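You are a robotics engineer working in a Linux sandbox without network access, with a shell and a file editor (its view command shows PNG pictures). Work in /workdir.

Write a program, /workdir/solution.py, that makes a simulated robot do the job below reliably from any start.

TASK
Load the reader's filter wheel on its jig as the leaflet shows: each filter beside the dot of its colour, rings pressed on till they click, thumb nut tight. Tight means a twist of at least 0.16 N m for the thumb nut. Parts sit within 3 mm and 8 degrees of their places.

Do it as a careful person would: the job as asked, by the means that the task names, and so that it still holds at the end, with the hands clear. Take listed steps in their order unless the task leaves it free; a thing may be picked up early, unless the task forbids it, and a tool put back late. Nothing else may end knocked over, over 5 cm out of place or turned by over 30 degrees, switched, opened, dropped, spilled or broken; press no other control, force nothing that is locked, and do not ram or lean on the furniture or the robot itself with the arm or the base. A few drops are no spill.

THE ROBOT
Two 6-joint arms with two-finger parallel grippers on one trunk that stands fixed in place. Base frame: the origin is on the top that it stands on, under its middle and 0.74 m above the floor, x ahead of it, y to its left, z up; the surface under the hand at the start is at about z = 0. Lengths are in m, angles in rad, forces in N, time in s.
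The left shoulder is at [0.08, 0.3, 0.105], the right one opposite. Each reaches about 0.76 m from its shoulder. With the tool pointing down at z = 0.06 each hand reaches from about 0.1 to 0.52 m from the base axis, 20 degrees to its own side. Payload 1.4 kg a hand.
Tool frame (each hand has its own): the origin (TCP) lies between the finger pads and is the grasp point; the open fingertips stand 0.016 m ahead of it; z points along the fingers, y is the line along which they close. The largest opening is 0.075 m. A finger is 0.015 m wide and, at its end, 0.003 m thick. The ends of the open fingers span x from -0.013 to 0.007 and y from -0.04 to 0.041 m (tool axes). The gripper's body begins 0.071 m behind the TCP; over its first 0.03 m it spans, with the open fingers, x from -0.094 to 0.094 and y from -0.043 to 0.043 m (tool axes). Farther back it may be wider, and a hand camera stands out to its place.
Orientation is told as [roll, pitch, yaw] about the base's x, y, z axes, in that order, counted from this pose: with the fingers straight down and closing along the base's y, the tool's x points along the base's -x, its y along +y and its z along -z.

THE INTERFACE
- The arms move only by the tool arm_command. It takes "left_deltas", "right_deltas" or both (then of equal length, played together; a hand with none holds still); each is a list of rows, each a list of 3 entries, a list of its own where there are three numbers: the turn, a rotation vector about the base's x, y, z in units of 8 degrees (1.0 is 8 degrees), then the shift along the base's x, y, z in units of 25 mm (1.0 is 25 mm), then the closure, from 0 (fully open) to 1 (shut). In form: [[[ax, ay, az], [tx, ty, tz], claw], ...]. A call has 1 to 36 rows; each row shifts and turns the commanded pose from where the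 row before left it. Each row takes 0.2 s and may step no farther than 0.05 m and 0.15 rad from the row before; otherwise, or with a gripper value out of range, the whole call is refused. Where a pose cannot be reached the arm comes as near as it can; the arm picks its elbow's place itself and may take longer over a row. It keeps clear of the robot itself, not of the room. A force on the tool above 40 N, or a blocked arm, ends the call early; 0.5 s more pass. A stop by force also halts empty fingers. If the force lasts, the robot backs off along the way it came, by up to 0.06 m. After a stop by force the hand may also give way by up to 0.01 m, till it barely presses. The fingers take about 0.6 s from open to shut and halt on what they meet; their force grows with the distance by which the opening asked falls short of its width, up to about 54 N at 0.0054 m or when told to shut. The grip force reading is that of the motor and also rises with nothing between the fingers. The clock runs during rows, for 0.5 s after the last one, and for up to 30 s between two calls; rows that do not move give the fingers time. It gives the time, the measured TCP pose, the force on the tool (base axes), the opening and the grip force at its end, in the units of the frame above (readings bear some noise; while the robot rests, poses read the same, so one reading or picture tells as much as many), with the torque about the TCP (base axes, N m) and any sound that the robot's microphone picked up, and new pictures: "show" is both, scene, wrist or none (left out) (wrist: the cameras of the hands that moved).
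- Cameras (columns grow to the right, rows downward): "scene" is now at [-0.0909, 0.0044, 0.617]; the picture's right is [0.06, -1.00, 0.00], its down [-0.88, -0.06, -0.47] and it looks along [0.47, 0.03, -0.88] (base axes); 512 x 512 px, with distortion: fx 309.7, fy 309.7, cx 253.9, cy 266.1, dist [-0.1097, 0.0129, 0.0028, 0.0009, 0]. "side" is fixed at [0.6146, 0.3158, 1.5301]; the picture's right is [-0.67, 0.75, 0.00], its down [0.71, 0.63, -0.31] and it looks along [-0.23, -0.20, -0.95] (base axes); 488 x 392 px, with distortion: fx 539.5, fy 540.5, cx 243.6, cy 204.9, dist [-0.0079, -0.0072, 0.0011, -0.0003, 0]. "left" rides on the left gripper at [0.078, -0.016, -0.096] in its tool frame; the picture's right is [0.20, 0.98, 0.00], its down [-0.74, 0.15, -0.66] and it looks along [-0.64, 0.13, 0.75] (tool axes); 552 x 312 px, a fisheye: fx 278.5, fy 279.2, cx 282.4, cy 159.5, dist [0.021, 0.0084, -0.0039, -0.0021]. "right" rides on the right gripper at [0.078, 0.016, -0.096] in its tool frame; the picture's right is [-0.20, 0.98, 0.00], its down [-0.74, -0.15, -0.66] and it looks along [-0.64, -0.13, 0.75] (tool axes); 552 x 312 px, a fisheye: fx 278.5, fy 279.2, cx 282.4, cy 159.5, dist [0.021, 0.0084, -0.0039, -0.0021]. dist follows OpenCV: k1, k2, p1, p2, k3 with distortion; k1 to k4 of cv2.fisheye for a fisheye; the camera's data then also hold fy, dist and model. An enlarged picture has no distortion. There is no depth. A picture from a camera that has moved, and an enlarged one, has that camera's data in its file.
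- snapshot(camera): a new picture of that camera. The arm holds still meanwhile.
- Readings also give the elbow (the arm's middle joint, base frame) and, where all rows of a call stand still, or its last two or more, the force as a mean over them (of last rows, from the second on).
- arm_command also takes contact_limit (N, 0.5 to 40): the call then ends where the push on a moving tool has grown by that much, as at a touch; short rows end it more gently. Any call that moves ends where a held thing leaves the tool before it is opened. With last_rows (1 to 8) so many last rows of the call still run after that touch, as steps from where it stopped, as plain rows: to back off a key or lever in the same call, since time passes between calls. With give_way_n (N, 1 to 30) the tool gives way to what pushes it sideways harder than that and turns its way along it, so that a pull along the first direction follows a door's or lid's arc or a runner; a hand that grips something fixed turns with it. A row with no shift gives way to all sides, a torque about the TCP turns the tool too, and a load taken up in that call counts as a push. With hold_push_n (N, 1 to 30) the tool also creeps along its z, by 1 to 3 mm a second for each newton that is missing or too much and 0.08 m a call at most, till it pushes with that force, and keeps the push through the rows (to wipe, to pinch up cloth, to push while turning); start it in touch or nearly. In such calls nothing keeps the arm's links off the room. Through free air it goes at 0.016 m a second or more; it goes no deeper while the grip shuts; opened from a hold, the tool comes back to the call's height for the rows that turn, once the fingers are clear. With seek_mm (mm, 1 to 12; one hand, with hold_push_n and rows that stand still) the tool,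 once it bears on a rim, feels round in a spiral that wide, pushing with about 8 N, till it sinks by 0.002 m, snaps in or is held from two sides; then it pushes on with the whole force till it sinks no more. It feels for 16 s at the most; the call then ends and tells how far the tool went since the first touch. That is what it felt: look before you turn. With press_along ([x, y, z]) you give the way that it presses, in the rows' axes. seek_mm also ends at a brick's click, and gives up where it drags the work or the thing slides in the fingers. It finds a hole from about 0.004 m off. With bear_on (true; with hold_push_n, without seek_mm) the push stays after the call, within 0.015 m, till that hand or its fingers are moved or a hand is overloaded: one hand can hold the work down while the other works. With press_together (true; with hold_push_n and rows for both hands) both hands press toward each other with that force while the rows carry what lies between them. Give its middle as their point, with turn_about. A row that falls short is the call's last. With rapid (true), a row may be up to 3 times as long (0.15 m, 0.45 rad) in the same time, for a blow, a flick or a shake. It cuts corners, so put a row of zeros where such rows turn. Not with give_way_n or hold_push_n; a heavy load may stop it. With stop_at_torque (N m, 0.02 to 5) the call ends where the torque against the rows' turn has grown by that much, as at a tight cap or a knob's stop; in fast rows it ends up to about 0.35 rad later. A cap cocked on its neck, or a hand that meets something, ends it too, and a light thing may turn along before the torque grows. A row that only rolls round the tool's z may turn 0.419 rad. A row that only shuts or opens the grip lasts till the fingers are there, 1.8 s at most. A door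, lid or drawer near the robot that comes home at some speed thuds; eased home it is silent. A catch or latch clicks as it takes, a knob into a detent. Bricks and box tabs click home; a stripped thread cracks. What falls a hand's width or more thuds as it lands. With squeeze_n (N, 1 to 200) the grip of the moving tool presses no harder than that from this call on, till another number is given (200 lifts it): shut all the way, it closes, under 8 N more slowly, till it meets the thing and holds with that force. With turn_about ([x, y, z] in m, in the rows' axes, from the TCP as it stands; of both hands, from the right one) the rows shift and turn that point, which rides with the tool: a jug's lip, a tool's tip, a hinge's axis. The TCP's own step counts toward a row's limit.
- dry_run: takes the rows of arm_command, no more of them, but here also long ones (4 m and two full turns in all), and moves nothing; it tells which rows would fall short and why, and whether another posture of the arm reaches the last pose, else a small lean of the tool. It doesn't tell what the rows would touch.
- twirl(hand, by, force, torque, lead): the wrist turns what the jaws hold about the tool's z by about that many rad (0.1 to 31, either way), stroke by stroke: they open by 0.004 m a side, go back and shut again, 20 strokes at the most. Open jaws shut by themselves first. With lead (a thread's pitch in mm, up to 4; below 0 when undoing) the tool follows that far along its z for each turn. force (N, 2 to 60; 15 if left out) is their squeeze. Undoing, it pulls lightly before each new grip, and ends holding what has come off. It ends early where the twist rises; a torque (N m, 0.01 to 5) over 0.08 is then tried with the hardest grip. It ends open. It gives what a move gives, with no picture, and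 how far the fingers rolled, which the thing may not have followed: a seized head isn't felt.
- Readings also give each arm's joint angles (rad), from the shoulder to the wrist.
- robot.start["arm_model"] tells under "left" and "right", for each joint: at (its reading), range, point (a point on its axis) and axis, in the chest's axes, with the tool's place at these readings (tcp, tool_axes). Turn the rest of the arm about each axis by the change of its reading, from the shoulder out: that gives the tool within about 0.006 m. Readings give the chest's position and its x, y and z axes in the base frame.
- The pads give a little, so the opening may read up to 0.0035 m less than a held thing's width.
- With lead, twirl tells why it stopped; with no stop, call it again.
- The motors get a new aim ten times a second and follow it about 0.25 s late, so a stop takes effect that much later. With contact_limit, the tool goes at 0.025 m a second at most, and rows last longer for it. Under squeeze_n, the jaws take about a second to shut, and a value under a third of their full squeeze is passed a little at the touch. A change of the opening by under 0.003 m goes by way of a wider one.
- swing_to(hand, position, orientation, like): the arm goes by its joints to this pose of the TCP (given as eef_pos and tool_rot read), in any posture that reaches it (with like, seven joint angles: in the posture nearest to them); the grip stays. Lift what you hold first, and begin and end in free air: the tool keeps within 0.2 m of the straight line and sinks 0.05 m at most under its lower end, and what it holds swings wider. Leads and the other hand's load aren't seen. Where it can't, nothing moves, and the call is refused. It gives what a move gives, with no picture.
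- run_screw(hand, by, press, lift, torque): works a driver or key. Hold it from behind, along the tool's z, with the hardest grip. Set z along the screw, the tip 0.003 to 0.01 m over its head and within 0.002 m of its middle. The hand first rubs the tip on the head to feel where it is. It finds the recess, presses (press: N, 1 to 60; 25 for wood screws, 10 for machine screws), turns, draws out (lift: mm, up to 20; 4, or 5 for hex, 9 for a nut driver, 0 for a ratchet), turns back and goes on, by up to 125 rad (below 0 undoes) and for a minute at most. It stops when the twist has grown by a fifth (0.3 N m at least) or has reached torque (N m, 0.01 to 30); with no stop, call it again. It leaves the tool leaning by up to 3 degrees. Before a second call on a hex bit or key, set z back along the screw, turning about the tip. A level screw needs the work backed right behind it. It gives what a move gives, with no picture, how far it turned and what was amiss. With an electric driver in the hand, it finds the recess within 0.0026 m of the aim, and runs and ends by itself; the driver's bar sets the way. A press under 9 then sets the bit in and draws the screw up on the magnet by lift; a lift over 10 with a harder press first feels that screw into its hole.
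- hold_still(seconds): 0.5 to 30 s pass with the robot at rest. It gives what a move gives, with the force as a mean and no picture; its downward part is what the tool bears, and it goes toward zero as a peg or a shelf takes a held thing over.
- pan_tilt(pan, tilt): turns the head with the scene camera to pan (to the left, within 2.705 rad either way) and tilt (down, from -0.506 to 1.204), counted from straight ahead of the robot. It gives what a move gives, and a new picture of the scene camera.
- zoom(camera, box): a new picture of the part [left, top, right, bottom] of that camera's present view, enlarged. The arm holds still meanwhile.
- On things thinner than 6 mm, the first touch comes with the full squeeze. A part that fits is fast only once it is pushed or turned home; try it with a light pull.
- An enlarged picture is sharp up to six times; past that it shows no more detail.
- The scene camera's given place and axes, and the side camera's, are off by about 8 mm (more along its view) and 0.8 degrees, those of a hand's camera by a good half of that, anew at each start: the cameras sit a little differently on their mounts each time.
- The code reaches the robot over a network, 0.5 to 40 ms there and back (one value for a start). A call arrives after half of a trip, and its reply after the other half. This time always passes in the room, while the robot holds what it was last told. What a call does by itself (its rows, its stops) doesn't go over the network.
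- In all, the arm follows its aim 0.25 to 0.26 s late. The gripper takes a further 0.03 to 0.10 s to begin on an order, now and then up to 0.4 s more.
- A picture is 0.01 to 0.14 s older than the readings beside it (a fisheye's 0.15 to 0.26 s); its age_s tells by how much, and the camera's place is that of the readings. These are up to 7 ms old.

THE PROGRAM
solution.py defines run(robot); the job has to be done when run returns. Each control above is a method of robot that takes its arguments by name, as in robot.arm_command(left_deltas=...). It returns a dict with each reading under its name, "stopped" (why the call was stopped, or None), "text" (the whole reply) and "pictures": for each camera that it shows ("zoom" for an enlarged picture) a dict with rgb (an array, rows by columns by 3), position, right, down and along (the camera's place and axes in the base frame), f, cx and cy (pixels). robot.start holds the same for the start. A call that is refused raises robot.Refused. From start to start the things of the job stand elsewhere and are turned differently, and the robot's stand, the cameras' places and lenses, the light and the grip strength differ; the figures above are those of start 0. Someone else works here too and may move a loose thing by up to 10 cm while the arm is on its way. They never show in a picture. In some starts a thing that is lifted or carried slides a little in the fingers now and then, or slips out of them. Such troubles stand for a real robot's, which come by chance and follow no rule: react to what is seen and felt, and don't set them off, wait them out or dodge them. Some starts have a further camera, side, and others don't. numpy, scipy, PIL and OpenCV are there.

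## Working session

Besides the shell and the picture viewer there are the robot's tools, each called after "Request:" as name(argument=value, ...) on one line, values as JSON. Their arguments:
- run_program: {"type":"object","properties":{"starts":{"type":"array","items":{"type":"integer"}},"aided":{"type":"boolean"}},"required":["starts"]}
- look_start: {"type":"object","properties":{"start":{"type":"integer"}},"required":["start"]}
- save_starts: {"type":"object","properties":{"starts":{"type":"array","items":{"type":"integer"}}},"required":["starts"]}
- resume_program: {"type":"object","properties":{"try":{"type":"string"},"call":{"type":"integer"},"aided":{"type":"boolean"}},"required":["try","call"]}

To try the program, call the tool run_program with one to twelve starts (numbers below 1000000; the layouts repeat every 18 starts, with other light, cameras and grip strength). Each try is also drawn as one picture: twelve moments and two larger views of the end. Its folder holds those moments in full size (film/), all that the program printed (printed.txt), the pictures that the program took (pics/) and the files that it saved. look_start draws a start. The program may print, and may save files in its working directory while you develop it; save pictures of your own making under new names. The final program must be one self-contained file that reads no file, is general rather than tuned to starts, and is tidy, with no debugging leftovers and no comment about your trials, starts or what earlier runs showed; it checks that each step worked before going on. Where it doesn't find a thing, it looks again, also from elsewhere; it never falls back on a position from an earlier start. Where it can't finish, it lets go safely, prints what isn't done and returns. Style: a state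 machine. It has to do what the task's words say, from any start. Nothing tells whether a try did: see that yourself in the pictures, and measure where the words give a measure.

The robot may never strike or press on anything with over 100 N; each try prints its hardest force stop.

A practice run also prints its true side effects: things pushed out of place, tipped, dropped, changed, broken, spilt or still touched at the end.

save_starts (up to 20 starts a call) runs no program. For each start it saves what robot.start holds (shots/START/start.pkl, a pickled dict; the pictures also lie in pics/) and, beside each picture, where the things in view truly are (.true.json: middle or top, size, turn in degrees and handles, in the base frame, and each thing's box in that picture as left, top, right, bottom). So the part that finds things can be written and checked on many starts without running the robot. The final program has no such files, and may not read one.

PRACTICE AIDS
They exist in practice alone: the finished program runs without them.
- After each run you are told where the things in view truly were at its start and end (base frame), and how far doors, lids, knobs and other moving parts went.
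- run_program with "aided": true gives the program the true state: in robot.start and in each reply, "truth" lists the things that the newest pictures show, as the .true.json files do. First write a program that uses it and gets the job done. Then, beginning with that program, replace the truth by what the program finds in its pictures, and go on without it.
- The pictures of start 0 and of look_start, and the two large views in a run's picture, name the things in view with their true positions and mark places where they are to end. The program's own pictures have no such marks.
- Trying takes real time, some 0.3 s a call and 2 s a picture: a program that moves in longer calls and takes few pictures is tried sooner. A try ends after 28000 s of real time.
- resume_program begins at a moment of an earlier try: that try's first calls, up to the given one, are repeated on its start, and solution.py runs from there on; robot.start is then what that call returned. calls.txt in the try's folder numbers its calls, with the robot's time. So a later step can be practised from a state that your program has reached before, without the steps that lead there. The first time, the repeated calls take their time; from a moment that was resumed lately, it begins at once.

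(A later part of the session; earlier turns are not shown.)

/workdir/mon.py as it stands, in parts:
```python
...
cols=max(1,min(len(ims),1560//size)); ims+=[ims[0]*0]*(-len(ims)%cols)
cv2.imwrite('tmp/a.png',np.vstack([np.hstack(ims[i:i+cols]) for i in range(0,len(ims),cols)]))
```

Request:
run_program(starts=[62,63,64,65,66,67,68,69,70,71,72,73])

```text
start 62: the program ran to its end; ended at 852 s after 400 calls; force stops 0; side effects: none; picture: runs/056_start62/film.png
truly, at the start (base frame, m): filter wheel middle [0.189, 0.027, 0.013], turned 148.0 degrees; purple filter middle [0.307, -0.344, 0.009], turned 55.0 degrees; blue filter middle [0.234, -0.119, 0.009], turned 80.0 degrees; green filter middle [0.382, -0.524, 0.009], turned 45.0 degrees; yellow filter middle [0.208, -0.424, 0.009], turned -80.0 degrees; orange filter middle [0.174, -0.223, 0.009], turned -128.0 degrees; red filter middle [0.232, -0.262, 0.009], turned -9.0 degrees; dust cover middle [0.527, 0.21, 0.009], turned 170.0 degrees; retaining ring middle [0.266, -0.189, 0.008], turned -54.0 degrees; retaining ring middle [0.388, -0.271, 0.008], turned -107.0 degrees; retaining ring middle [0.346, -0.416, 0.008], turned 45.0 degrees; retaining ring middle [0.465, -0.262, 0.008], turned -35.0 degrees; retaining ring middle [0.489, -0.438, 0.008], turned -56.0 degrees; retaining ring middle [0.545, -0.508, 0.008], turned -16.0 degrees; thumb nut middle [0.485, -0.097, 0.012], turned -78.0 degrees; wheel leaflet middle [0.628, -0.132, 0.133], turned -89.0 degrees
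truly, at the end (base frame, m): filter wheel middle [0.387, -0.13, 0.027], turned -91.0 degrees; purple filter middle [0.386, -0.182, 0.026], turned 85.0 degrees; blue filter middle [0.432, -0.156, 0.026], turned 49.0 degrees; green filter middle [0.432, -0.104, 0.026], turned 145.0 degrees; yellow filter middle [0.387, -0.078, 0.026], turned 1.0 degrees; orange filter middle [0.342, -0.103, 0.026], turned -88.0 degrees; red filter middle [0.341, -0.155, 0.026], turned 21.0 degrees; dust cover middle [0.387, -0.13, 0.049], turned 130.0 degrees; retaining ring middle [0.342, -0.155, 0.03], turned -64.0 degrees; retaining ring middle [0.388, -0.078, 0.03], turned -78.0 degrees; retaining ring middle [0.387, -0.182, 0.03], turned 75.0 degrees; retaining ring middle [0.432, -0.156, 0.03], turned -25.0 degrees; retaining ring middle [0.342, -0.103, 0.03], turned 15.0 degrees; retaining ring middle [0.432, -0.104, 0.03], turned 34.0 degrees; thumb nut middle [0.387, -0.13, 0.069], turned -61.0 degrees; blue sample tube middle [0.268, -0.707, 0.065], turned -90.0 degrees
The filter wheel is loaded.

start 63: the program ran to its end; ended at 998 s after 437 calls; force stops 0; side effects: none; picture: runs/056_start63/film.png
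truly, at the start (base frame, m): filter wheel middle [0.242, 0.241, 0.013], turned -141.0 degrees; purple filter middle [0.283, -0.117, 0.009], turned 31.0 degrees; blue filter middle [0.159, -0.135, 0.009], turned -165.0 degrees; green filter middle [0.326, -0.37, 0.009], turned 8.0 degrees; yellow filter middle [0.167, -0.201, 0.009], turned 31.0 degrees; orange filter middle [0.127, -0.086, 0.009], turned -80.0 degrees; red filter middle [0.284, -0.185, 0.009], turned 56.0 degrees; dust cover middle [0.464, 0.329, 0.009], turned -78.0 degrees; retaining ring middle [0.382, -0.092, 0.008], turned 17.0 degrees; retaining ring middle [0.373, -0.191, 0.008], turned 95.0 degrees; retaining ring middle [0.289, -0.261, 0.008], turned -60.0 degrees; retaining ring middle [0.437, -0.192, 0.008], turned -99.0 degrees; retaining ring middle [0.543, -0.256, 0.008], turned 91.0 degrees; retaining ring middle [0.562, -0.383, 0.008], turned -18.0 degrees; thumb nut middle [0.393, 0.141, 0.012], turned 104.0 degrees; red sample tube middle [0.268, -0.431, 0.065], turned -90.0 degrees
truly, at the end (base frame, m): filter wheel middle [0.387, 0.02, 0.027], turned -89.0 degrees; purple filter middle [0.388, -0.032, 0.026], turned 22.0 degrees; blue filter middle [0.432, -0.005, 0.026], turned -123.0 degrees; green filter middle [0.431, 0.047, 0.026], turned 18.0 degrees; yellow filter middle [0.386, 0.072, 0.026], turned 61.0 degrees; orange filter middle [0.341, 0.046, 0.026], turned -38.0 degrees; red filter middle [0.342, -0.007, 0.026], turned 77.0 degrees; dust cover middle [0.387, 0.019, 0.049], turned -118.0 degrees; retaining ring middle [0.433, -0.005, 0.03], turned -23.0 degrees; retaining ring middle [0.342, 0.045, 0.03], turned 125.0 degrees; retaining ring middle [0.343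, -0.007, 0.03], turned -20.0 degrees; retaining ring middle [0.388, -0.032, 0.03], turned -108.0 degrees; retaining ring middle [0.432, 0.047, 0.03], turned 151.0 degrees; retaining ring middle [0.387, 0.072, 0.03], turned 42.0 degrees; thumb nut middle [0.387, 0.02, 0.069], turned 112.0 degrees; blue sample tube middle [0.268, -0.557, 0.065], turned -90.0 degrees
The filter wheel is loaded.

start 64: the program ran to its end; ended at 969 s after 457 calls; force stops 0; side effects: none; picture: runs/056_start64/film.png
truly, at the start (base frame, m): filter wheel middle [0.172, -0.003, 0.013], turned -169.0 degrees; purple filter middle [0.359, -0.415, 0.009], turned 16.0 degrees; blue filter middle [0.14, -0.308, 0.009], turned 13.0 degrees; green filter middle [0.29, -0.531, 0.009], turned -5.0 degrees; yellow filter middle [0.137, -0.52, 0.009], turned -56.0 degrees; orange filter middle [0.178, -0.42, 0.009], turned -16.0 degrees; red filter middle [0.273, -0.308, 0.009], turned -12.0 degrees; dust cover middle [0.406, 0.15, 0.009], turned -73.0 degrees; retaining ring middle [0.34, -0.254, 0.008], turned 102.0 degrees; retaining ring middle [0.262, -0.395, 0.008], turned -121.0 degrees; retaining ring middle [0.417, -0.437, 0.008], turned 153.0 degrees; retaining ring middle [0.356, -0.343, 0.008], turned -114.0 degrees; retaining ring middle [0.422, -0.359, 0.008], turned -75.0 degrees; retaining ring middle [0.525, -0.402, 0.008], turned 129.0 degrees; thumb nut middle [0.322, -0.023, 0.012], turned -24.0 degrees; wheel leaflet middle [0.572, -0.095, 0.133], turned -94.0 degrees
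truly, at the end (base frame, m): filter wheel middle [0.337, -0.13, 0.027], turned -89.0 degrees; purple filter middle [0.338, -0.183, 0.026], turned 35.0 degrees; blue filter middle [0.382, -0.156, 0.026], turned -7.0 degrees; green filter middle [0.382, -0.104, 0.026], turned 25.0 degrees; yellow filter middle [0.337, -0.078, 0.026], turned 134.0 degrees; orange filter middle [0.292, -0.105, 0.026], turned 85.0 degrees; red filter middle [0.292, -0.157, 0.026], turned 19.0 degrees; dust cover middle [0.337, -0.13, 0.049], turned -93.0 degrees; retaining ring middle [0.338, -0.182, 0.03], turned 102.0 degrees; retaining ring middle [0.292, -0.105, 0.03], turned -41.0 degrees; retaining ring middle [0.382, -0.104, 0.03], turned -157.0 degrees; retaining ring middle [0.292, -0.157, 0.03], turned -74.0 degrees; retaining ring middle [0.382, -0.156, 0.03], turned -14.0 degrees; retaining ring middle [0.336, -0.078, 0.03], turned -151.0 degrees; thumb nut middle [0.337, -0.13, 0.069], turned -67.0 degrees; blue sample tube middle [0.218, -0.665, 0.065], turned -90.0 degrees
The filter wheel is loaded.

start 65: the program ran to its end; ended at 860 s after 420 calls; force stops 0; side effects: none; picture: runs/056_start65/film.png
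truly, at the start (base frame, m): filter wheel middle [0.13, 0.627, 0.013], turned -60.0 degrees; purple filter middle [0.187, 0.354, 0.009], turned -66.0 degrees; blue filter middle [0.198, 0.446, 0.009], turned -58.0 degrees; green filter middle [0.308, 0.161, 0.009], turned -103.0 degrees; yellow filter middle [0.21, 0.123, 0.009], turned 76.0 degrees; orange filter middle [0.234, 0.263, 0.009], turned 7.0 degrees; red filter middle [0.249, 0.312, 0.009], turned -90.0 degrees; dust cover middle [0.425, 0.76, 0.009], turned -94.0 degrees; retaining ring middle [0.348, 0.334, 0.008], turned -70.0 degrees; retaining ring middle [0.418, 0.262, 0.008], turned -32.0 degrees; retaining ring middle [0.297, 0.086, 0.008], turned -40.0 degrees; retaining ring middle [0.421, 0.351, 0.008], turned 90.0 degrees; retaining ring middle [0.544, 0.186, 0.008], turned 31.0 degrees; retaining ring middle [0.295, 0.257, 0.008], turned 14.0 degrees; thumb nut middle [0.382, 0.585, 0.012], turned 159.0 degrees; rotor leaflet middle [0.571, -0.29, 0.133], turned -90.0 degrees
truly, at the end (base frame, m): filter wheel middle [0.337, 0.47, 0.027], turned -90.0 degrees; purple filter middle [0.337, 0.418, 0.026], turned -96.0 degrees; blue filter middle [0.382, 0.443, 0.026], turned -88.0 degrees; green filter middle [0.383, 0.496, 0.026], turned -43.0 degrees; yellow filter middle [0.337, 0.521, 0.026], turned 116.0 degrees; orange filter middle [0.292, 0.496, 0.026], turned 58.0 degrees; red filter middle [0.292, 0.443, 0.026], turned -60.0 degrees; dust cover middle [0.338, 0.47, 0.049], turned -114.0 degrees; retaining ring middle [0.292, 0.496, 0.03], turned -29.0 degrees; retaining ring middle [0.337, 0.522, 0.03], turned 8.0 degrees; retaining ring middle [0.337, 0.418, 0.03],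 turned -21.0 degrees; retaining ring middle [0.382, 0.444, 0.03], turned 99.0 degrees; retaining ring middle [0.382, 0.496, 0.03], turned 121.0 degrees; retaining ring middle [0.292, 0.444, 0.03], turned 54.0 degrees; thumb nut middle [0.337, 0.47, 0.069], turned 136.0 degrees; rotor bucket middle [0.202, -0.455, 0.045], turned -90.0 degrees
The filter wheel is loaded.

start 66: the program ran to its end; ended at 906 s after 408 calls; force stops 0; side effects: none; picture: runs/056_start66/film.png
truly, at the start (base frame, m): filter wheel middle [0.323, 0.224, 0.013], turned 178.0 degrees; purple filter middle [0.425, -0.259, 0.009], turned -110.0 degrees; blue filter middle [0.266, -0.019, 0.009], turned 44.0 degrees; green filter middle [0.336, -0.353, 0.009], turned -29.0 degrees; yellow filter middle [0.176, -0.313, 0.009], turned -40.0 degrees; orange filter middle [0.266, -0.212, 0.009], turned -174.0 degrees; red filter middle [0.202, 0.055, 0.009], turned 40.0 degrees; dust cover middle [0.596, 0.338, 0.009], turned -92.0 degrees; retaining ring middle [0.334, -0.115, 0.008], turned 127.0 degrees; retaining ring middle [0.404, -0.184, 0.008], turned -77.0 degrees; retaining ring middle [0.369, -0.273, 0.008], turned -174.0 degrees; retaining ring middle [0.452, -0.095, 0.008], turned 102.0 degrees; retaining ring middle [0.468, -0.199, 0.008], turned -78.0 degrees; retaining ring middle [0.554, -0.272, 0.008], turned -25.0 degrees; thumb nut middle [0.465, 0.204, 0.012], turned 31.0 degrees; red sample tube middle [0.268, -0.431, 0.065], turned -90.0 degrees
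truly, at the end (base frame, m): filter wheel middle [0.387, 0.02, 0.027], turned -90.0 degrees; purple filter middle [0.386, -0.031, 0.026], turned -81.0 degrees; blue filter middle [0.432, -0.006, 0.026], turned 63.0 degrees; green filter middle [0.432, 0.045, 0.026], turned 31.0 degrees; yellow filter middle [0.387, 0.072, 0.026], turned 49.0 degrees; orange filter middle [0.342, 0.046, 0.026], turned -145.0 degrees; red filter middle [0.342, -0.006, 0.026], turned 20.0 degrees; dust cover middle [0.387, 0.02, 0.049], turned -132.0 degrees; retaining ring middle [0.432, -0.006, 0.03], turned 147.0 degrees; retaining ring middle [0.342, -0.006, 0.03], turned -47.0 degrees; retaining ring middle [0.387, 0.072, 0.03], turned -124.0 degrees; retaining ring middle [0.386, -0.032, 0.03], turned 62.0 degrees; retaining ring middle [0.342, 0.046, 0.03], turned -38.0 degrees; retaining ring middle [0.432, 0.046, 0.03], turned 14.0 degrees; thumb nut middle [0.387, 0.02, 0.069], turned 18.0 degrees; blue sample tube middle [0.268, -0.557, 0.065], turned -90.0 degrees
The filter wheel is loaded.

start 67: the program ran to its end; ended at 852 s after 397 calls; force stops 0; side effects: none; picture: runs/056_start67/film.png
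truly, at the start (base frame, m): filter wheel middle [0.22, 0.075, 0.013], turned -63.0 degrees; purple filter middle [0.336, -0.272, 0.009], turned -140.0 degrees; blue filter middle [0.219, -0.115, 0.009], turned 157.0 degrees; green filter middle [0.225, -0.372, 0.009], turned -103.0 degrees; yellow filter middle [0.268, -0.323, 0.009], turned -48.0 degrees; orange filter middle [0.191, -0.181, 0.009], turned -130.0 degrees; red filter middle [0.286, -0.16, 0.009], turned 4.0 degrees; dust cover middle [0.475, 0.209, 0.009], turned -76.0 degrees; retaining ring middle [0.394, -0.246, 0.008], turned -102.0 degrees; retaining ring middle [0.402, -0.326, 0.008], turned -99.0 degrees; retaining ring middle [0.328, -0.427, 0.008], turned 25.0 degrees; retaining ring middle [0.472, -0.217, 0.008], turned -96.0 degrees; retaining ring middle [0.473, -0.29, 0.008], turned 136.0 degrees; retaining ring middle [0.516, -0.356, 0.008], turned -76.0 degrees; thumb nut middle [0.47, 0.034, 0.012], turned 91.0 degrees; red sample tube middle [0.268, -0.531, 0.065], turned -90.0 degrees
truly, at the end (base frame, m): filter wheel middle [0.387, -0.08, 0.027], turned -90.0 degrees; purple filter middle [0.387, -0.131, 0.026], turned -120.0 degrees; blue filter middle [0.432, -0.105, 0.026], turned 137.0 degrees; green filter middle [0.432, -0.053, 0.026], turned -33.0 degrees; yellow filter middle [0.387, -0.028, 0.026], turned 1.0 degrees; orange filter middle [0.342, -0.054, 0.026], turned -120.0 degrees; red filter middle [0.342, -0.106, 0.026], turned 4.0 degrees; dust cover middle [0.387, -0.08, 0.049], turned -116.0 degrees; retaining ring middle [0.342, -0.106, 0.03], turned -72.0 degrees; retaining ring middle [0.342, -0.054, 0.03], turned -50.0 degrees; retaining ring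 middle [0.387, -0.132, 0.03], turned 65.0 degrees; retaining ring middle [0.387, -0.028, 0.03], turned -67.0 degrees; retaining ring middle [0.432, -0.106, 0.03], turned 166.0 degrees; retaining ring middle [0.432, -0.054, 0.03], turned -16.0 degrees; thumb nut middle [0.387, -0.08, 0.069], turned 97.0 degrees; blue sample tube middle [0.268, -0.657, 0.065], turned -90.0 degrees
The filter wheel is loaded.

start 68: the program ran to its end; ended at 905 s after 415 calls; force stops 0; side effects: none; picture: runs/056_start68/film.png
truly, at the start (base frame, m): filter wheel middle [0.254, 0.232, 0.013], turned 39.0 degrees; purple filter middle [0.249, -0.174, 0.009], turned -115.0 degrees; blue filter middle [0.159, -0.184, 0.009], turned -105.0 degrees; green filter middle [0.306, -0.249, 0.009], turned 155.0 degrees; yellow filter middle [0.231, -0.338, 0.009], turned 115.0 degrees; orange filter middle [0.122, -0.113, 0.009], turned 150.0 degrees; red filter middle [0.292, -0.006, 0.009], turned 44.0 degrees; dust cover middle [0.453, 0.273, 0.009], turned -93.0 degrees; retaining ring middle [0.295, -0.103, 0.008], turned -33.0 degrees; retaining ring middle [0.396, -0.252, 0.008], turned 89.0 degrees; retaining ring middle [0.343, -0.345, 0.008], turned 0.0 degrees; retaining ring middle [0.368, -0.159, 0.008], turned -84.0 degrees; retaining ring middle [0.468, -0.182, 0.008], turned 73.0 degrees; retaining ring middle [0.53, -0.363, 0.008], turned -47.0 degrees; thumb nut middle [0.433, 0.148, 0.012], turned 136.0 degrees; red sample tube middle [0.268, -0.431, 0.065], turned -90.0 degrees
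truly, at the end (base frame, m): filter wheel middle [0.387, 0.02, 0.027], turned -90.0 degrees; purple filter middle [0.387, -0.032, 0.026], turned -116.0 degrees; blue filter middle [0.431, -0.006, 0.026], turned -84.0 degrees; green filter middle [0.432, 0.046, 0.026], turned -175.0 degrees; yellow filter middle [0.386, 0.072, 0.026], turned 135.0 degrees; orange filter middle [0.342, 0.046, 0.026], turned -150.0 degrees; red filter middle [0.342, -0.006, 0.026], turned 74.0 degrees; dust cover middle [0.387, 0.02, 0.049], turned -134.0 degrees; retaining ring middle [0.342, -0.006, 0.03], turned -23.0 degrees; retaining ring middle [0.432, -0.006, 0.03], turned 99.0 degrees; retaining ring middle [0.342, 0.046, 0.03], turned 60.0 degrees; retaining ring middle [0.432, 0.046, 0.03], turned -74.0 degrees; retaining ring middle [0.387, -0.032, 0.03], turned 63.0 degrees; retaining ring middle [0.386, 0.072, 0.03], turned 14.0 degrees; thumb nut middle [0.387, 0.02, 0.069], turned 133.0 degrees; blue sample tube middle [0.268, -0.557, 0.065], turned -90.0 degrees
The filter wheel is loaded.

start 69: the program ran to its end; ended at 858 s after 400 calls; force stops 0; side effects: none; picture: runs/056_start69/film.png
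truly, at the start (base frame, m): filter wheel middle [0.163, 0.111, 0.013], turned 82.0 degrees; purple filter middle [0.276, -0.212, 0.009], turned 178.0 degrees; blue filter middle [0.222, -0.046, 0.009], turned 177.0 degrees; green filter middle [0.344, -0.292, 0.009], turned -49.0 degrees; yellow filter middle [0.16, -0.366, 0.009], turned -79.0 degrees; orange filter middle [0.107, -0.189, 0.009], turned -7.0 degrees; red filter middle [0.225, -0.178, 0.009], turned -50.0 degrees; dust cover middle [0.444, 0.22, 0.009], turned -72.0 degrees; retaining ring middle [0.375, -0.222, 0.008], turned -100.0 degrees; retaining ring middle [0.474, -0.197, 0.008], turned -30.0 degrees; retaining ring middle [0.283, -0.403, 0.008], turned 68.0 degrees; retaining ring middle [0.463, -0.268, 0.008], turned 14.0 degrees; retaining ring middle [0.561, -0.364, 0.008], turned -25.0 degrees; retaining ring middle [0.383, -0.377, 0.008], turned -58.0 degrees; thumb nut middle [0.484, 0.042, 0.012], turned -16.0 degrees; red sample tube middle [0.268, -0.531, 0.065], turned -90.0 degrees
truly, at the end (base frame, m): filter wheel middle [0.387, -0.08, 0.027], turned -89.0 degrees; purple filter middle [0.387, -0.131, 0.026], turned -171.0 degrees; blue filter middle [0.432, -0.105, 0.026], turned 147.0 degrees; green filter middle [0.432, -0.053, 0.026], turned -19.0 degrees; yellow filter middle [0.386, -0.027, 0.026], turned 41.0 degrees; orange filter middle [0.341, -0.054, 0.026], turned 3.0 degrees; red filter middle [0.342, -0.106, 0.026], turned -60.0 degrees; dust cover middle [0.387, -0.079, 0.049], turned -114.0 degrees; retaining ring middle [0.342, -0.054, 0.03], turned -59.0 degrees; retaining ring middle [0.386, -0.028, 0.03], turned 9.0 degrees; retaining ring middle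 [0.388, -0.132, 0.03], turned 108.0 degrees; retaining ring middle [0.432, -0.105, 0.03], turned 44.0 degrees; retaining ring middle [0.432, -0.053, 0.03], turned 14.0 degrees; retaining ring middle [0.342, -0.106, 0.03], turned -8.0 degrees; thumb nut middle [0.387, -0.08, 0.069], turned -9.0 degrees; blue sample tube middle [0.268, -0.615, 0.065], turned -90.0 degrees
The filter wheel is loaded.

start 70: the program ran to its end; ended at 927 s after 421 calls; force stops 0; side effects: none; picture: runs/056_start70/film.png
truly, at the start (base frame, m): filter wheel middle [0.165, 0.14, 0.013], turned -123.0 degrees; purple filter middle [0.212, -0.123, 0.009], turned 21.0 degrees; blue filter middle [0.194, -0.042, 0.009], turned -143.0 degrees; green filter middle [0.302, -0.198, 0.009], turned 35.0 degrees; yellow filter middle [0.313, -0.281, 0.009], turned -4.0 degrees; orange filter middle [0.159, -0.15, 0.009], turned 12.0 degrees; red filter middle [0.285, -0.119, 0.009], turned -85.0 degrees; dust cover middle [0.531, 0.343, 0.009], turned -160.0 degrees; retaining ring middle [0.357, -0.114, 0.008], turned 51.0 degrees; retaining ring middle [0.376, -0.196, 0.008], turned 72.0 degrees; retaining ring middle [0.459, -0.26, 0.008], turned 81.0 degrees; retaining ring middle [0.428, -0.105, 0.008], turned -96.0 degrees; retaining ring middle [0.48, -0.191, 0.008], turned 4.0 degrees; retaining ring middle [0.383, -0.37, 0.008], turned 153.0 degrees; thumb nut middle [0.452, 0.186, 0.012], turned -60.0 degrees; red sample tube middle [0.268, -0.431, 0.065], turned -90.0 degrees
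truly, at the end (base frame, m): filter wheel middle [0.387, 0.02, 0.027], turned -90.0 degrees; purple filter middle [0.387, -0.032, 0.026], turned 11.0 degrees; blue filter middle [0.432, -0.006, 0.026], turned -163.0 degrees; green filter middle [0.432, 0.045, 0.026], turned 56.0 degrees; yellow filter middle [0.387, 0.072, 0.026], turned 46.0 degrees; orange filter middle [0.342, 0.045, 0.026], turned 53.0 degrees; red filter middle [0.342, -0.007, 0.026], turned -75.0 degrees; dust cover middle [0.387, 0.02, 0.049], turned 150.0 degrees; retaining ring middle [0.342, -0.006, 0.03], turned 71.0 degrees; retaining ring middle [0.342, 0.046, 0.03], turned 102.0 degrees; retaining ring middle [0.432, -0.006, 0.03], turned 91.0 degrees; retaining ring middle [0.387, -0.032, 0.03], turned -116.0 degrees; retaining ring middle [0.387, 0.072, 0.03], turned 44.0 degrees; retaining ring middle [0.432, 0.046, 0.03], turned -87.0 degrees; thumb nut middle [0.387, 0.02, 0.069], turned -73.0 degrees; red sample tube middle [0.268, -0.473, 0.065], turned -90.0 degrees
The filter wheel is loaded.

start 71: the program ran to its end; ended at 962 s after 439 calls; force stops 0; side effects: none; picture: runs/056_start71/film.png
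truly, at the start (base frame, m): filter wheel middle [0.17, 0.107, 0.013], turned -39.0 degrees; purple filter middle [0.192, -0.328, 0.009], turned -98.0 degrees; blue filter middle [0.231, -0.244, 0.009], turned 20.0 degrees; green filter middle [0.272, -0.373, 0.009], turned 10.0 degrees; yellow filter middle [0.151, -0.519, 0.009], turned -164.0 degrees; orange filter middle [0.146, -0.307, 0.009], turned -27.0 degrees; red filter middle [0.142, -0.201, 0.009], turned -76.0 degrees; dust cover middle [0.386, 0.181, 0.009], turned -117.0 degrees; retaining ring middle [0.23, -0.162, 0.008], turned 137.0 degrees; retaining ring middle [0.344, -0.339, 0.008], turned -74.0 degrees; retaining ring middle [0.439, -0.426, 0.008], turned 10.0 degrees; retaining ring middle [0.418, -0.279, 0.008], turned -25.0 degrees; retaining ring middle [0.347, -0.403, 0.008], turned -70.0 degrees; retaining ring middle [0.509, -0.498, 0.008], turned -155.0 degrees; thumb nut middle [0.409, 0.008, 0.012], turned -85.0 degrees; wheel leaflet middle [0.572, -0.152, 0.133], turned -93.0 degrees
truly, at the end (base frame, m): filter wheel middle [0.337, -0.13, 0.027], turned -90.0 degrees; purple filter middle [0.337, -0.182, 0.026], turned -28.0 degrees; blue filter middle [0.382, -0.156, 0.026], turned -20.0 degrees; green filter middle [0.382, -0.104, 0.026], turned 60.0 degrees; yellow filter middle [0.338, -0.078, 0.026], turned 46.0 degrees; orange filter middle [0.293, -0.103, 0.026], turned -7.0 degrees; red filter middle [0.292, -0.156, 0.026], turned -66.0 degrees; dust cover middle [0.337, -0.13, 0.049], turned -156.0 degrees; retaining ring middle [0.382, -0.156, 0.03], turned 148.0 degrees; retaining ring middle [0.292, -0.103, 0.03], turned -15.0 degrees; retaining ring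 middle [0.337, -0.182, 0.03], turned 71.0 degrees; retaining ring middle [0.338, -0.078, 0.03], turned 14.0 degrees; retaining ring middle [0.292, -0.155, 0.03], turned -11.0 degrees; retaining ring middle [0.382, -0.104, 0.03], turned -105.0 degrees; thumb nut middle [0.337, -0.13, 0.069], turned -108.0 degrees; blue sample tube middle [0.218, -0.665, 0.065], turned -90.0 degrees
The filter wheel is loaded.

start 72: the program ran to its end; ended at 932 s after 420 calls; force stops 0; side effects: none; picture: runs/056_start72/film.png
truly, at the start (base frame, m): filter wheel middle [0.215, 0.226, 0.013], turned -70.0 degrees; purple filter middle [0.323, -0.171, 0.009], turned -94.0 degrees; blue filter middle [0.172, 0.016, 0.009], turned -176.0 degrees; green filter middle [0.301, -0.293, 0.009], turned -134.0 degrees; yellow filter middle [0.296, -0.218, 0.009], turned -156.0 degrees; orange filter middle [0.179, -0.111, 0.009], turned -31.0 degrees; red filter middle [0.209, -0.055, 0.009], turned -135.0 degrees; dust cover middle [0.475, 0.35, 0.009], turned 66.0 degrees; retaining ring middle [0.406, -0.138, 0.008], turned -6.0 degrees; retaining ring middle [0.397, -0.203, 0.008], turned -101.0 degrees; retaining ring middle [0.416, -0.308, 0.008], turned -70.0 degrees; retaining ring middle [0.488, -0.029, 0.008], turned 19.0 degrees; retaining ring middle [0.466, -0.174, 0.008], turned -5.0 degrees; retaining ring middle [0.564, -0.239, 0.008], turned -28.0 degrees; thumb nut middle [0.479, 0.153, 0.012], turned -127.0 degrees; red sample tube middle [0.268, -0.431, 0.065], turned -90.0 degrees
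truly, at the end (base frame, m): filter wheel middle [0.387, 0.02, 0.027], turned -90.0 degrees; purple filter middle [0.387, -0.032, 0.026], turned -85.0 degrees; blue filter middle [0.432, -0.006, 0.026], turned -146.0 degrees; green filter middle [0.431, 0.046, 0.026], turned -93.0 degrees; yellow filter middle [0.386, 0.072, 0.026], turned -127.0 degrees; orange filter middle [0.341, 0.046, 0.026], turned -1.0 degrees; red filter middle [0.342, -0.006, 0.026], turned -115.0 degrees; dust cover middle [0.386, 0.02, 0.049], turned 16.0 degrees; retaining ring middle [0.387, -0.032, 0.03], turned -16.0 degrees; retaining ring middle [0.387, 0.072, 0.03], turned -71.0 degrees; retaining ring middle [0.342, -0.006, 0.03], turned -20.0 degrees; retaining ring middle [0.432, -0.006, 0.03], turned 29.0 degrees; retaining ring middle [0.342, 0.046, 0.03], turned 25.0 degrees; retaining ring middle [0.432, 0.046, 0.03], turned 2.0 degrees; thumb nut middle [0.387, 0.02, 0.069], turned -130.0 degrees; blue sample tube middle [0.268, -0.515, 0.065], turned -90.0 degrees
The filter wheel is loaded.

start 73: the program ran to its end; ended at 914 s after 422 calls; force stops 0; side effects: none; picture: runs/056_start73/film.png
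truly, at the start (base frame, m): filter wheel middle [0.176, 0.142, 0.013], turned -55.0 degrees; purple filter middle [0.316, -0.239, 0.009], turned -112.0 degrees; blue filter middle [0.28, -0.133, 0.009], turned 58.0 degrees; green filter middle [0.468, -0.243, 0.009], turned -4.0 degrees; yellow filter middle [0.237, -0.3, 0.009], turned 43.0 degrees; orange filter middle [0.337, -0.295, 0.009], turned 162.0 degrees; red filter middle [0.337, -0.147, 0.009], turned -169.0 degrees; dust cover middle [0.373, 0.325, 0.009], turned -83.0 degrees; retaining ring middle [0.438, -0.093, 0.008], turned -37.0 degrees; retaining ring middle [0.393, -0.213, 0.008], turned -81.0 degrees; retaining ring middle [0.409, -0.281, 0.008], turned -93.0 degrees; retaining ring middle [0.458, -0.17, 0.008], turned 11.0 degrees; retaining ring middle [0.593, -0.242, 0.008], turned 79.0 degrees; retaining ring middle [0.475, -0.306, 0.008], turned 40.0 degrees; thumb nut middle [0.328, 0.122, 0.012], turned -58.0 degrees; red sample tube middle [0.268, -0.431, 0.065], turned -90.0 degrees
truly, at the end (base frame, m): filter wheel middle [0.387, 0.02, 0.027], turned -90.0 degrees; purple filter middle [0.387, -0.031, 0.026], turned -82.0 degrees; blue filter middle [0.432, -0.006, 0.026], turned 78.0 degrees; yellow filter middle [0.387, 0.072, 0.026], turned 113.0 degrees; orange filter middle [0.342, 0.046, 0.026], turned -148.0 degrees; red filter middle [0.342, -0.006, 0.026], turned -149.0 degrees; dust cover middle [0.387, 0.02, 0.049], turned -123.0 degrees; retaining ring middle [0.387, -0.032, 0.03], turned -88.0 degrees; retaining ring middle [0.387, 0.072, 0.03], turned -41.0 degrees; retaining ring middle [0.432, -0.006, 0.03], turned -73.0 degrees; retaining ring middle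 [0.342, 0.046, 0.03], turned 41.0 degrees; retaining ring middle [0.432, 0.046, 0.03], turned 98.0 degrees; retaining ring middle [0.342, -0.006, 0.03], turned 90.0 degrees; thumb nut middle [0.387, 0.02, 0.069], turned -51.0 degrees; blue sample tube middle [0.268, -0.557, 0.065], turned -90.0 degrees; blue sample tube middle [0.268, -0.515, 0.065], turned -90.0 degrees
The filter wheel is loaded.
```

```bash
cd /workdir && cmp solution.py old/final056.py && cmp solution.py runs/056_start73/solution.py && echo same; grep -nE "open\(|pickle|truth|hooks" solution.py; grep -niE "#.*(trial|start [0-9]|run [0-9]|earlier|debug)" solution.py
for s in $(seq 62 73); do echo -n "$s head turns after 150 s: "; awk '$2>150 && $4=="pan_tilt"{printf "%s(%ds) ",$1,$2}' runs/056_start$s/calls.txt; echo; done
python3 - <<'E'
import glob,cv2,numpy as np,os
ims=[]
for r in ('056_start73','049_start57','049_start60'):
    fs=sorted(glob.glob(f'runs/{r}/pics/*_zoom.png'),key=lambda f:int(os.path.basename(f).split('_')[0]))
    im=cv2.imread(fs[-1]); s=520/max(im.shape[:2]); im=cv2.resize(im,None,fx=s,fy=s); o=np.zeros((520,520,3),np.uint8); o[:im.shape[0],:im.shape[1]]=im[:520,:520]; cv2.putText(o,r,(4,22),0,.7,(0,255,255),2); ims.append(o)
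cv2.imwrite('tmp/a.png',np.hstack(ims))
E
```

```text
same
62 head turns after 150 s: 
63 head turns after 150 s: 96(216s) 100(220s) 
64 head turns after 150 s: 105(218s) 109(222s) 115(237s) 119(240s) 212(436s) 216(438s) 
65 head turns after 150 s: 
66 head turns after 150 s: 
67 head turns after 150 s: 
68 head turns after 150 s: 
69 head turns after 150 s: 
70 head turns after 150 s: 
71 head turns after 150 s: 
72 head turns after 150 s: 
73 head turns after 150 s: 
```

View /workdir/runs/056_start73/film.png

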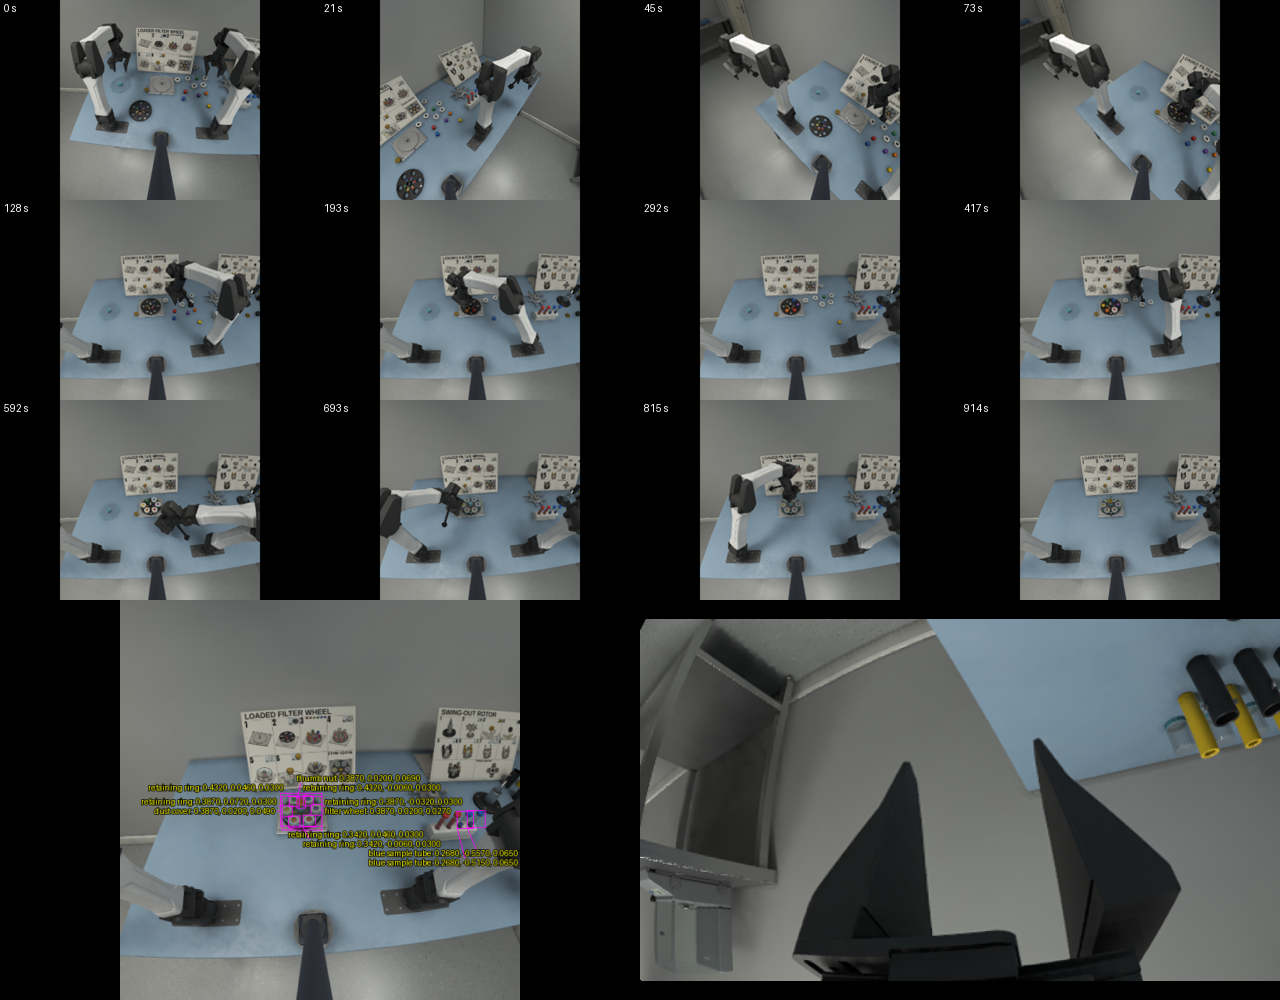

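```bash
cd /workdir && cmp solution.py old/final056.py && echo identical && wc -l solution.py && python3 -m py_compile solution.py && echo compiled && grep -nE "open\(|pickle|imread|np\.load|imwrite|truth" solution.py | head; ls runs | tail -15
```

```text
identical
2190 solution.py
compiled
053_start18
054_start35
055_start20
056_start62
056_start63
056_start64
056_start65
056_start66
056_start67
056_start68
056_start69
056_start70
056_start71
056_start72
056_start73
```

View /workdir/tmp/a.png

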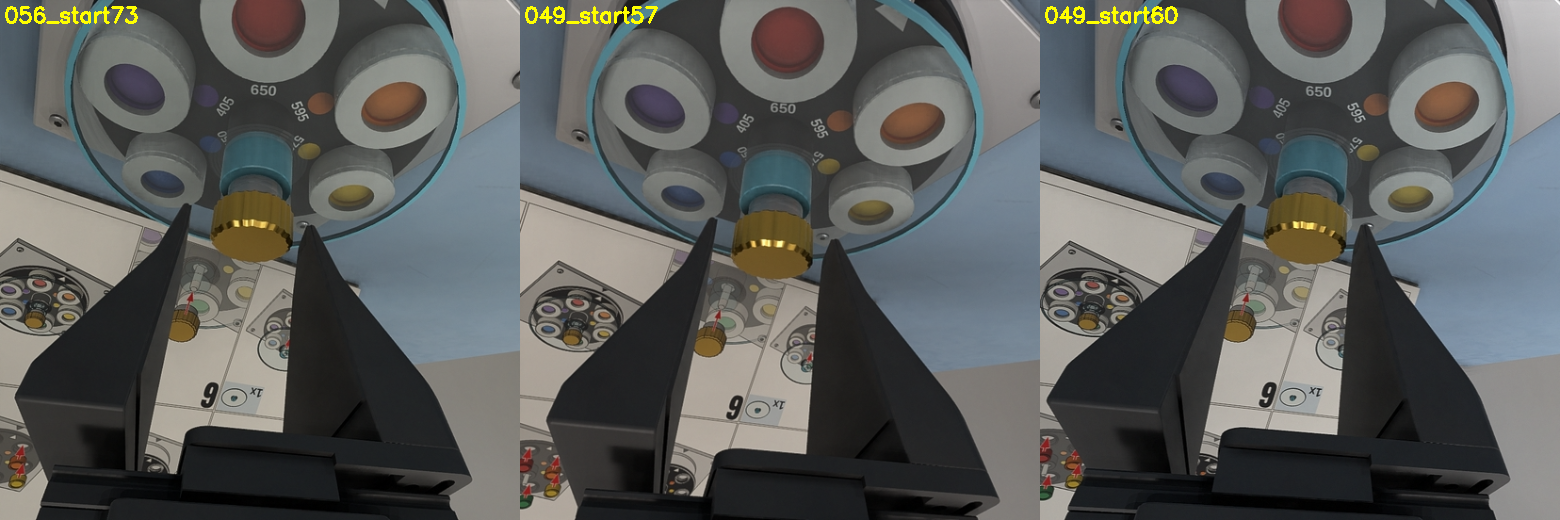

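```bash
cd /workdir && for s in 63 64 73; do echo "=== $s"; cat runs/056_start$s/printed.txt | cut -c1-220 | head -70; ls runs/056_start$s; done; ls runs/056_start73/pics | grep png | tail -30; cat mon.py
```

```text
=== 63
The filter wheel is loaded.
calls.txt
film
film.png
pics
printed.txt
solution.py
=== 64
The filter wheel is loaded.
calls.txt
film
film.png
pics
printed.txt
solution.py
=== 73
The filter wheel is loaded.
calls.txt
film
film.png
pics
printed.txt
solution.py
339_zoom.png
341_zoom.png
344_zoom.png
347_zoom.png
349_zoom.png
351_zoom.png
356_zoom.png
358_zoom.png
360_zoom.png
362_zoom.png
366_zoom.png
369_zoom.png
371_zoom.png
373_zoom.png
378_zoom.png
380_zoom.png
382_zoom.png
389_zoom.png
396_zoom.png
401_zoom.png
406_zoom.png
412_zoom.png
417_zoom.png
422_zoom.png
428_zoom.png
433_zoom.png
438_zoom.png
444_zoom.png
450_zoom.png
455_zoom.png
"""montage of saved pictures of a final-file run"""
import sys,glob,cv2,numpy as np
run='runs/'+sys.argv[1].replace('_','_start'); size=int(sys.argv[2]); ims=[]
for n in sys.argv[3:]:
    f=glob.glob(f'{run}/pics/{int(n):03d}_*.png')[0]; im=cv2.imread(f); s=size/max(im.shape[:2]); im=cv2.resize(im,None,fx=s,fy=s,interpolation=cv2.INTER_AREA)
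    o=np.zeros((size,size,3),np.uint8); o[:im.shape[0],:im.shape[1]]=im[:size,:size]; cv2.putText(o,str(n),(4,20),0,.7,(0,255,255),2); ims.append(o)
cols=max(1,min(len(ims),1560//size)); ims+=[ims[0]*0]*(-len(ims)%cols)
cv2.imwrite('tmp/a.png',np.vstack([np.hstack(ims[i:i+cols]) for i in range(0,len(ims),cols)]))
```

```bash
cd /workdir && python3 mon.py 056_73 390 389 396 401 406 412 417 422 428 && cp tmp/a.png tmp/green73.png; for s in 63 64 62; do echo "=== $s"; wc -l runs/056_start$s/calls.txt; grep -nE "pan_tilt|snapshot" runs/056_start$s/calls.txt | cut -c1-140 | tail -30; done
```

```text
=== 63
437 runs/056_start63/calls.txt
1:1 1.7 s pan_tilt
2:2 4.0 s pan_tilt
3:3 5.8 s pan_tilt
8:8 21.2 s pan_tilt
9:9 23.6 s pan_tilt
10:10 25.4 s pan_tilt
15:15 27.9 s pan_tilt
20:20 30.2 s pan_tilt
24:24 33.4 s pan_tilt
96:96 216.8 s pan_tilt
100:100 220.0 s pan_tilt
=== 64
457 runs/056_start64/calls.txt
1:1 1.4 s pan_tilt
2:2 3.7 s pan_tilt
3:3 5.5 s pan_tilt
8:8 20.6 s pan_tilt
9:9 22.9 s pan_tilt
10:10 24.7 s pan_tilt
14:14 27.7 s pan_tilt
16:16 29.6 s pan_tilt
21:21 32.8 s pan_tilt
25:25 37.2 s pan_tilt
31:31 52.8 s pan_tilt
35:35 55.7 s pan_tilt
105:105 218.8 s pan_tilt
109:109 222.0 s pan_tilt
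115:115 237.6 s pan_tilt
119:119 240.5 s pan_tilt
212:212 436.0 s pan_tilt
216:216 438.9 s pan_tilt
=== 62
400 runs/056_start62/calls.txt
1:1 1.5 s pan_tilt
2:2 3.9 s pan_tilt
3:3 5.7 s pan_tilt
8:8 21.0 s pan_tilt
9:9 23.3 s pan_tilt
10:10 25.1 s pan_tilt
14:14 27.9 s pan_tilt
16:16 29.9 s pan_tilt
19:19 31.6 s pan_tilt
25:25 35.7 s pan_tilt
```

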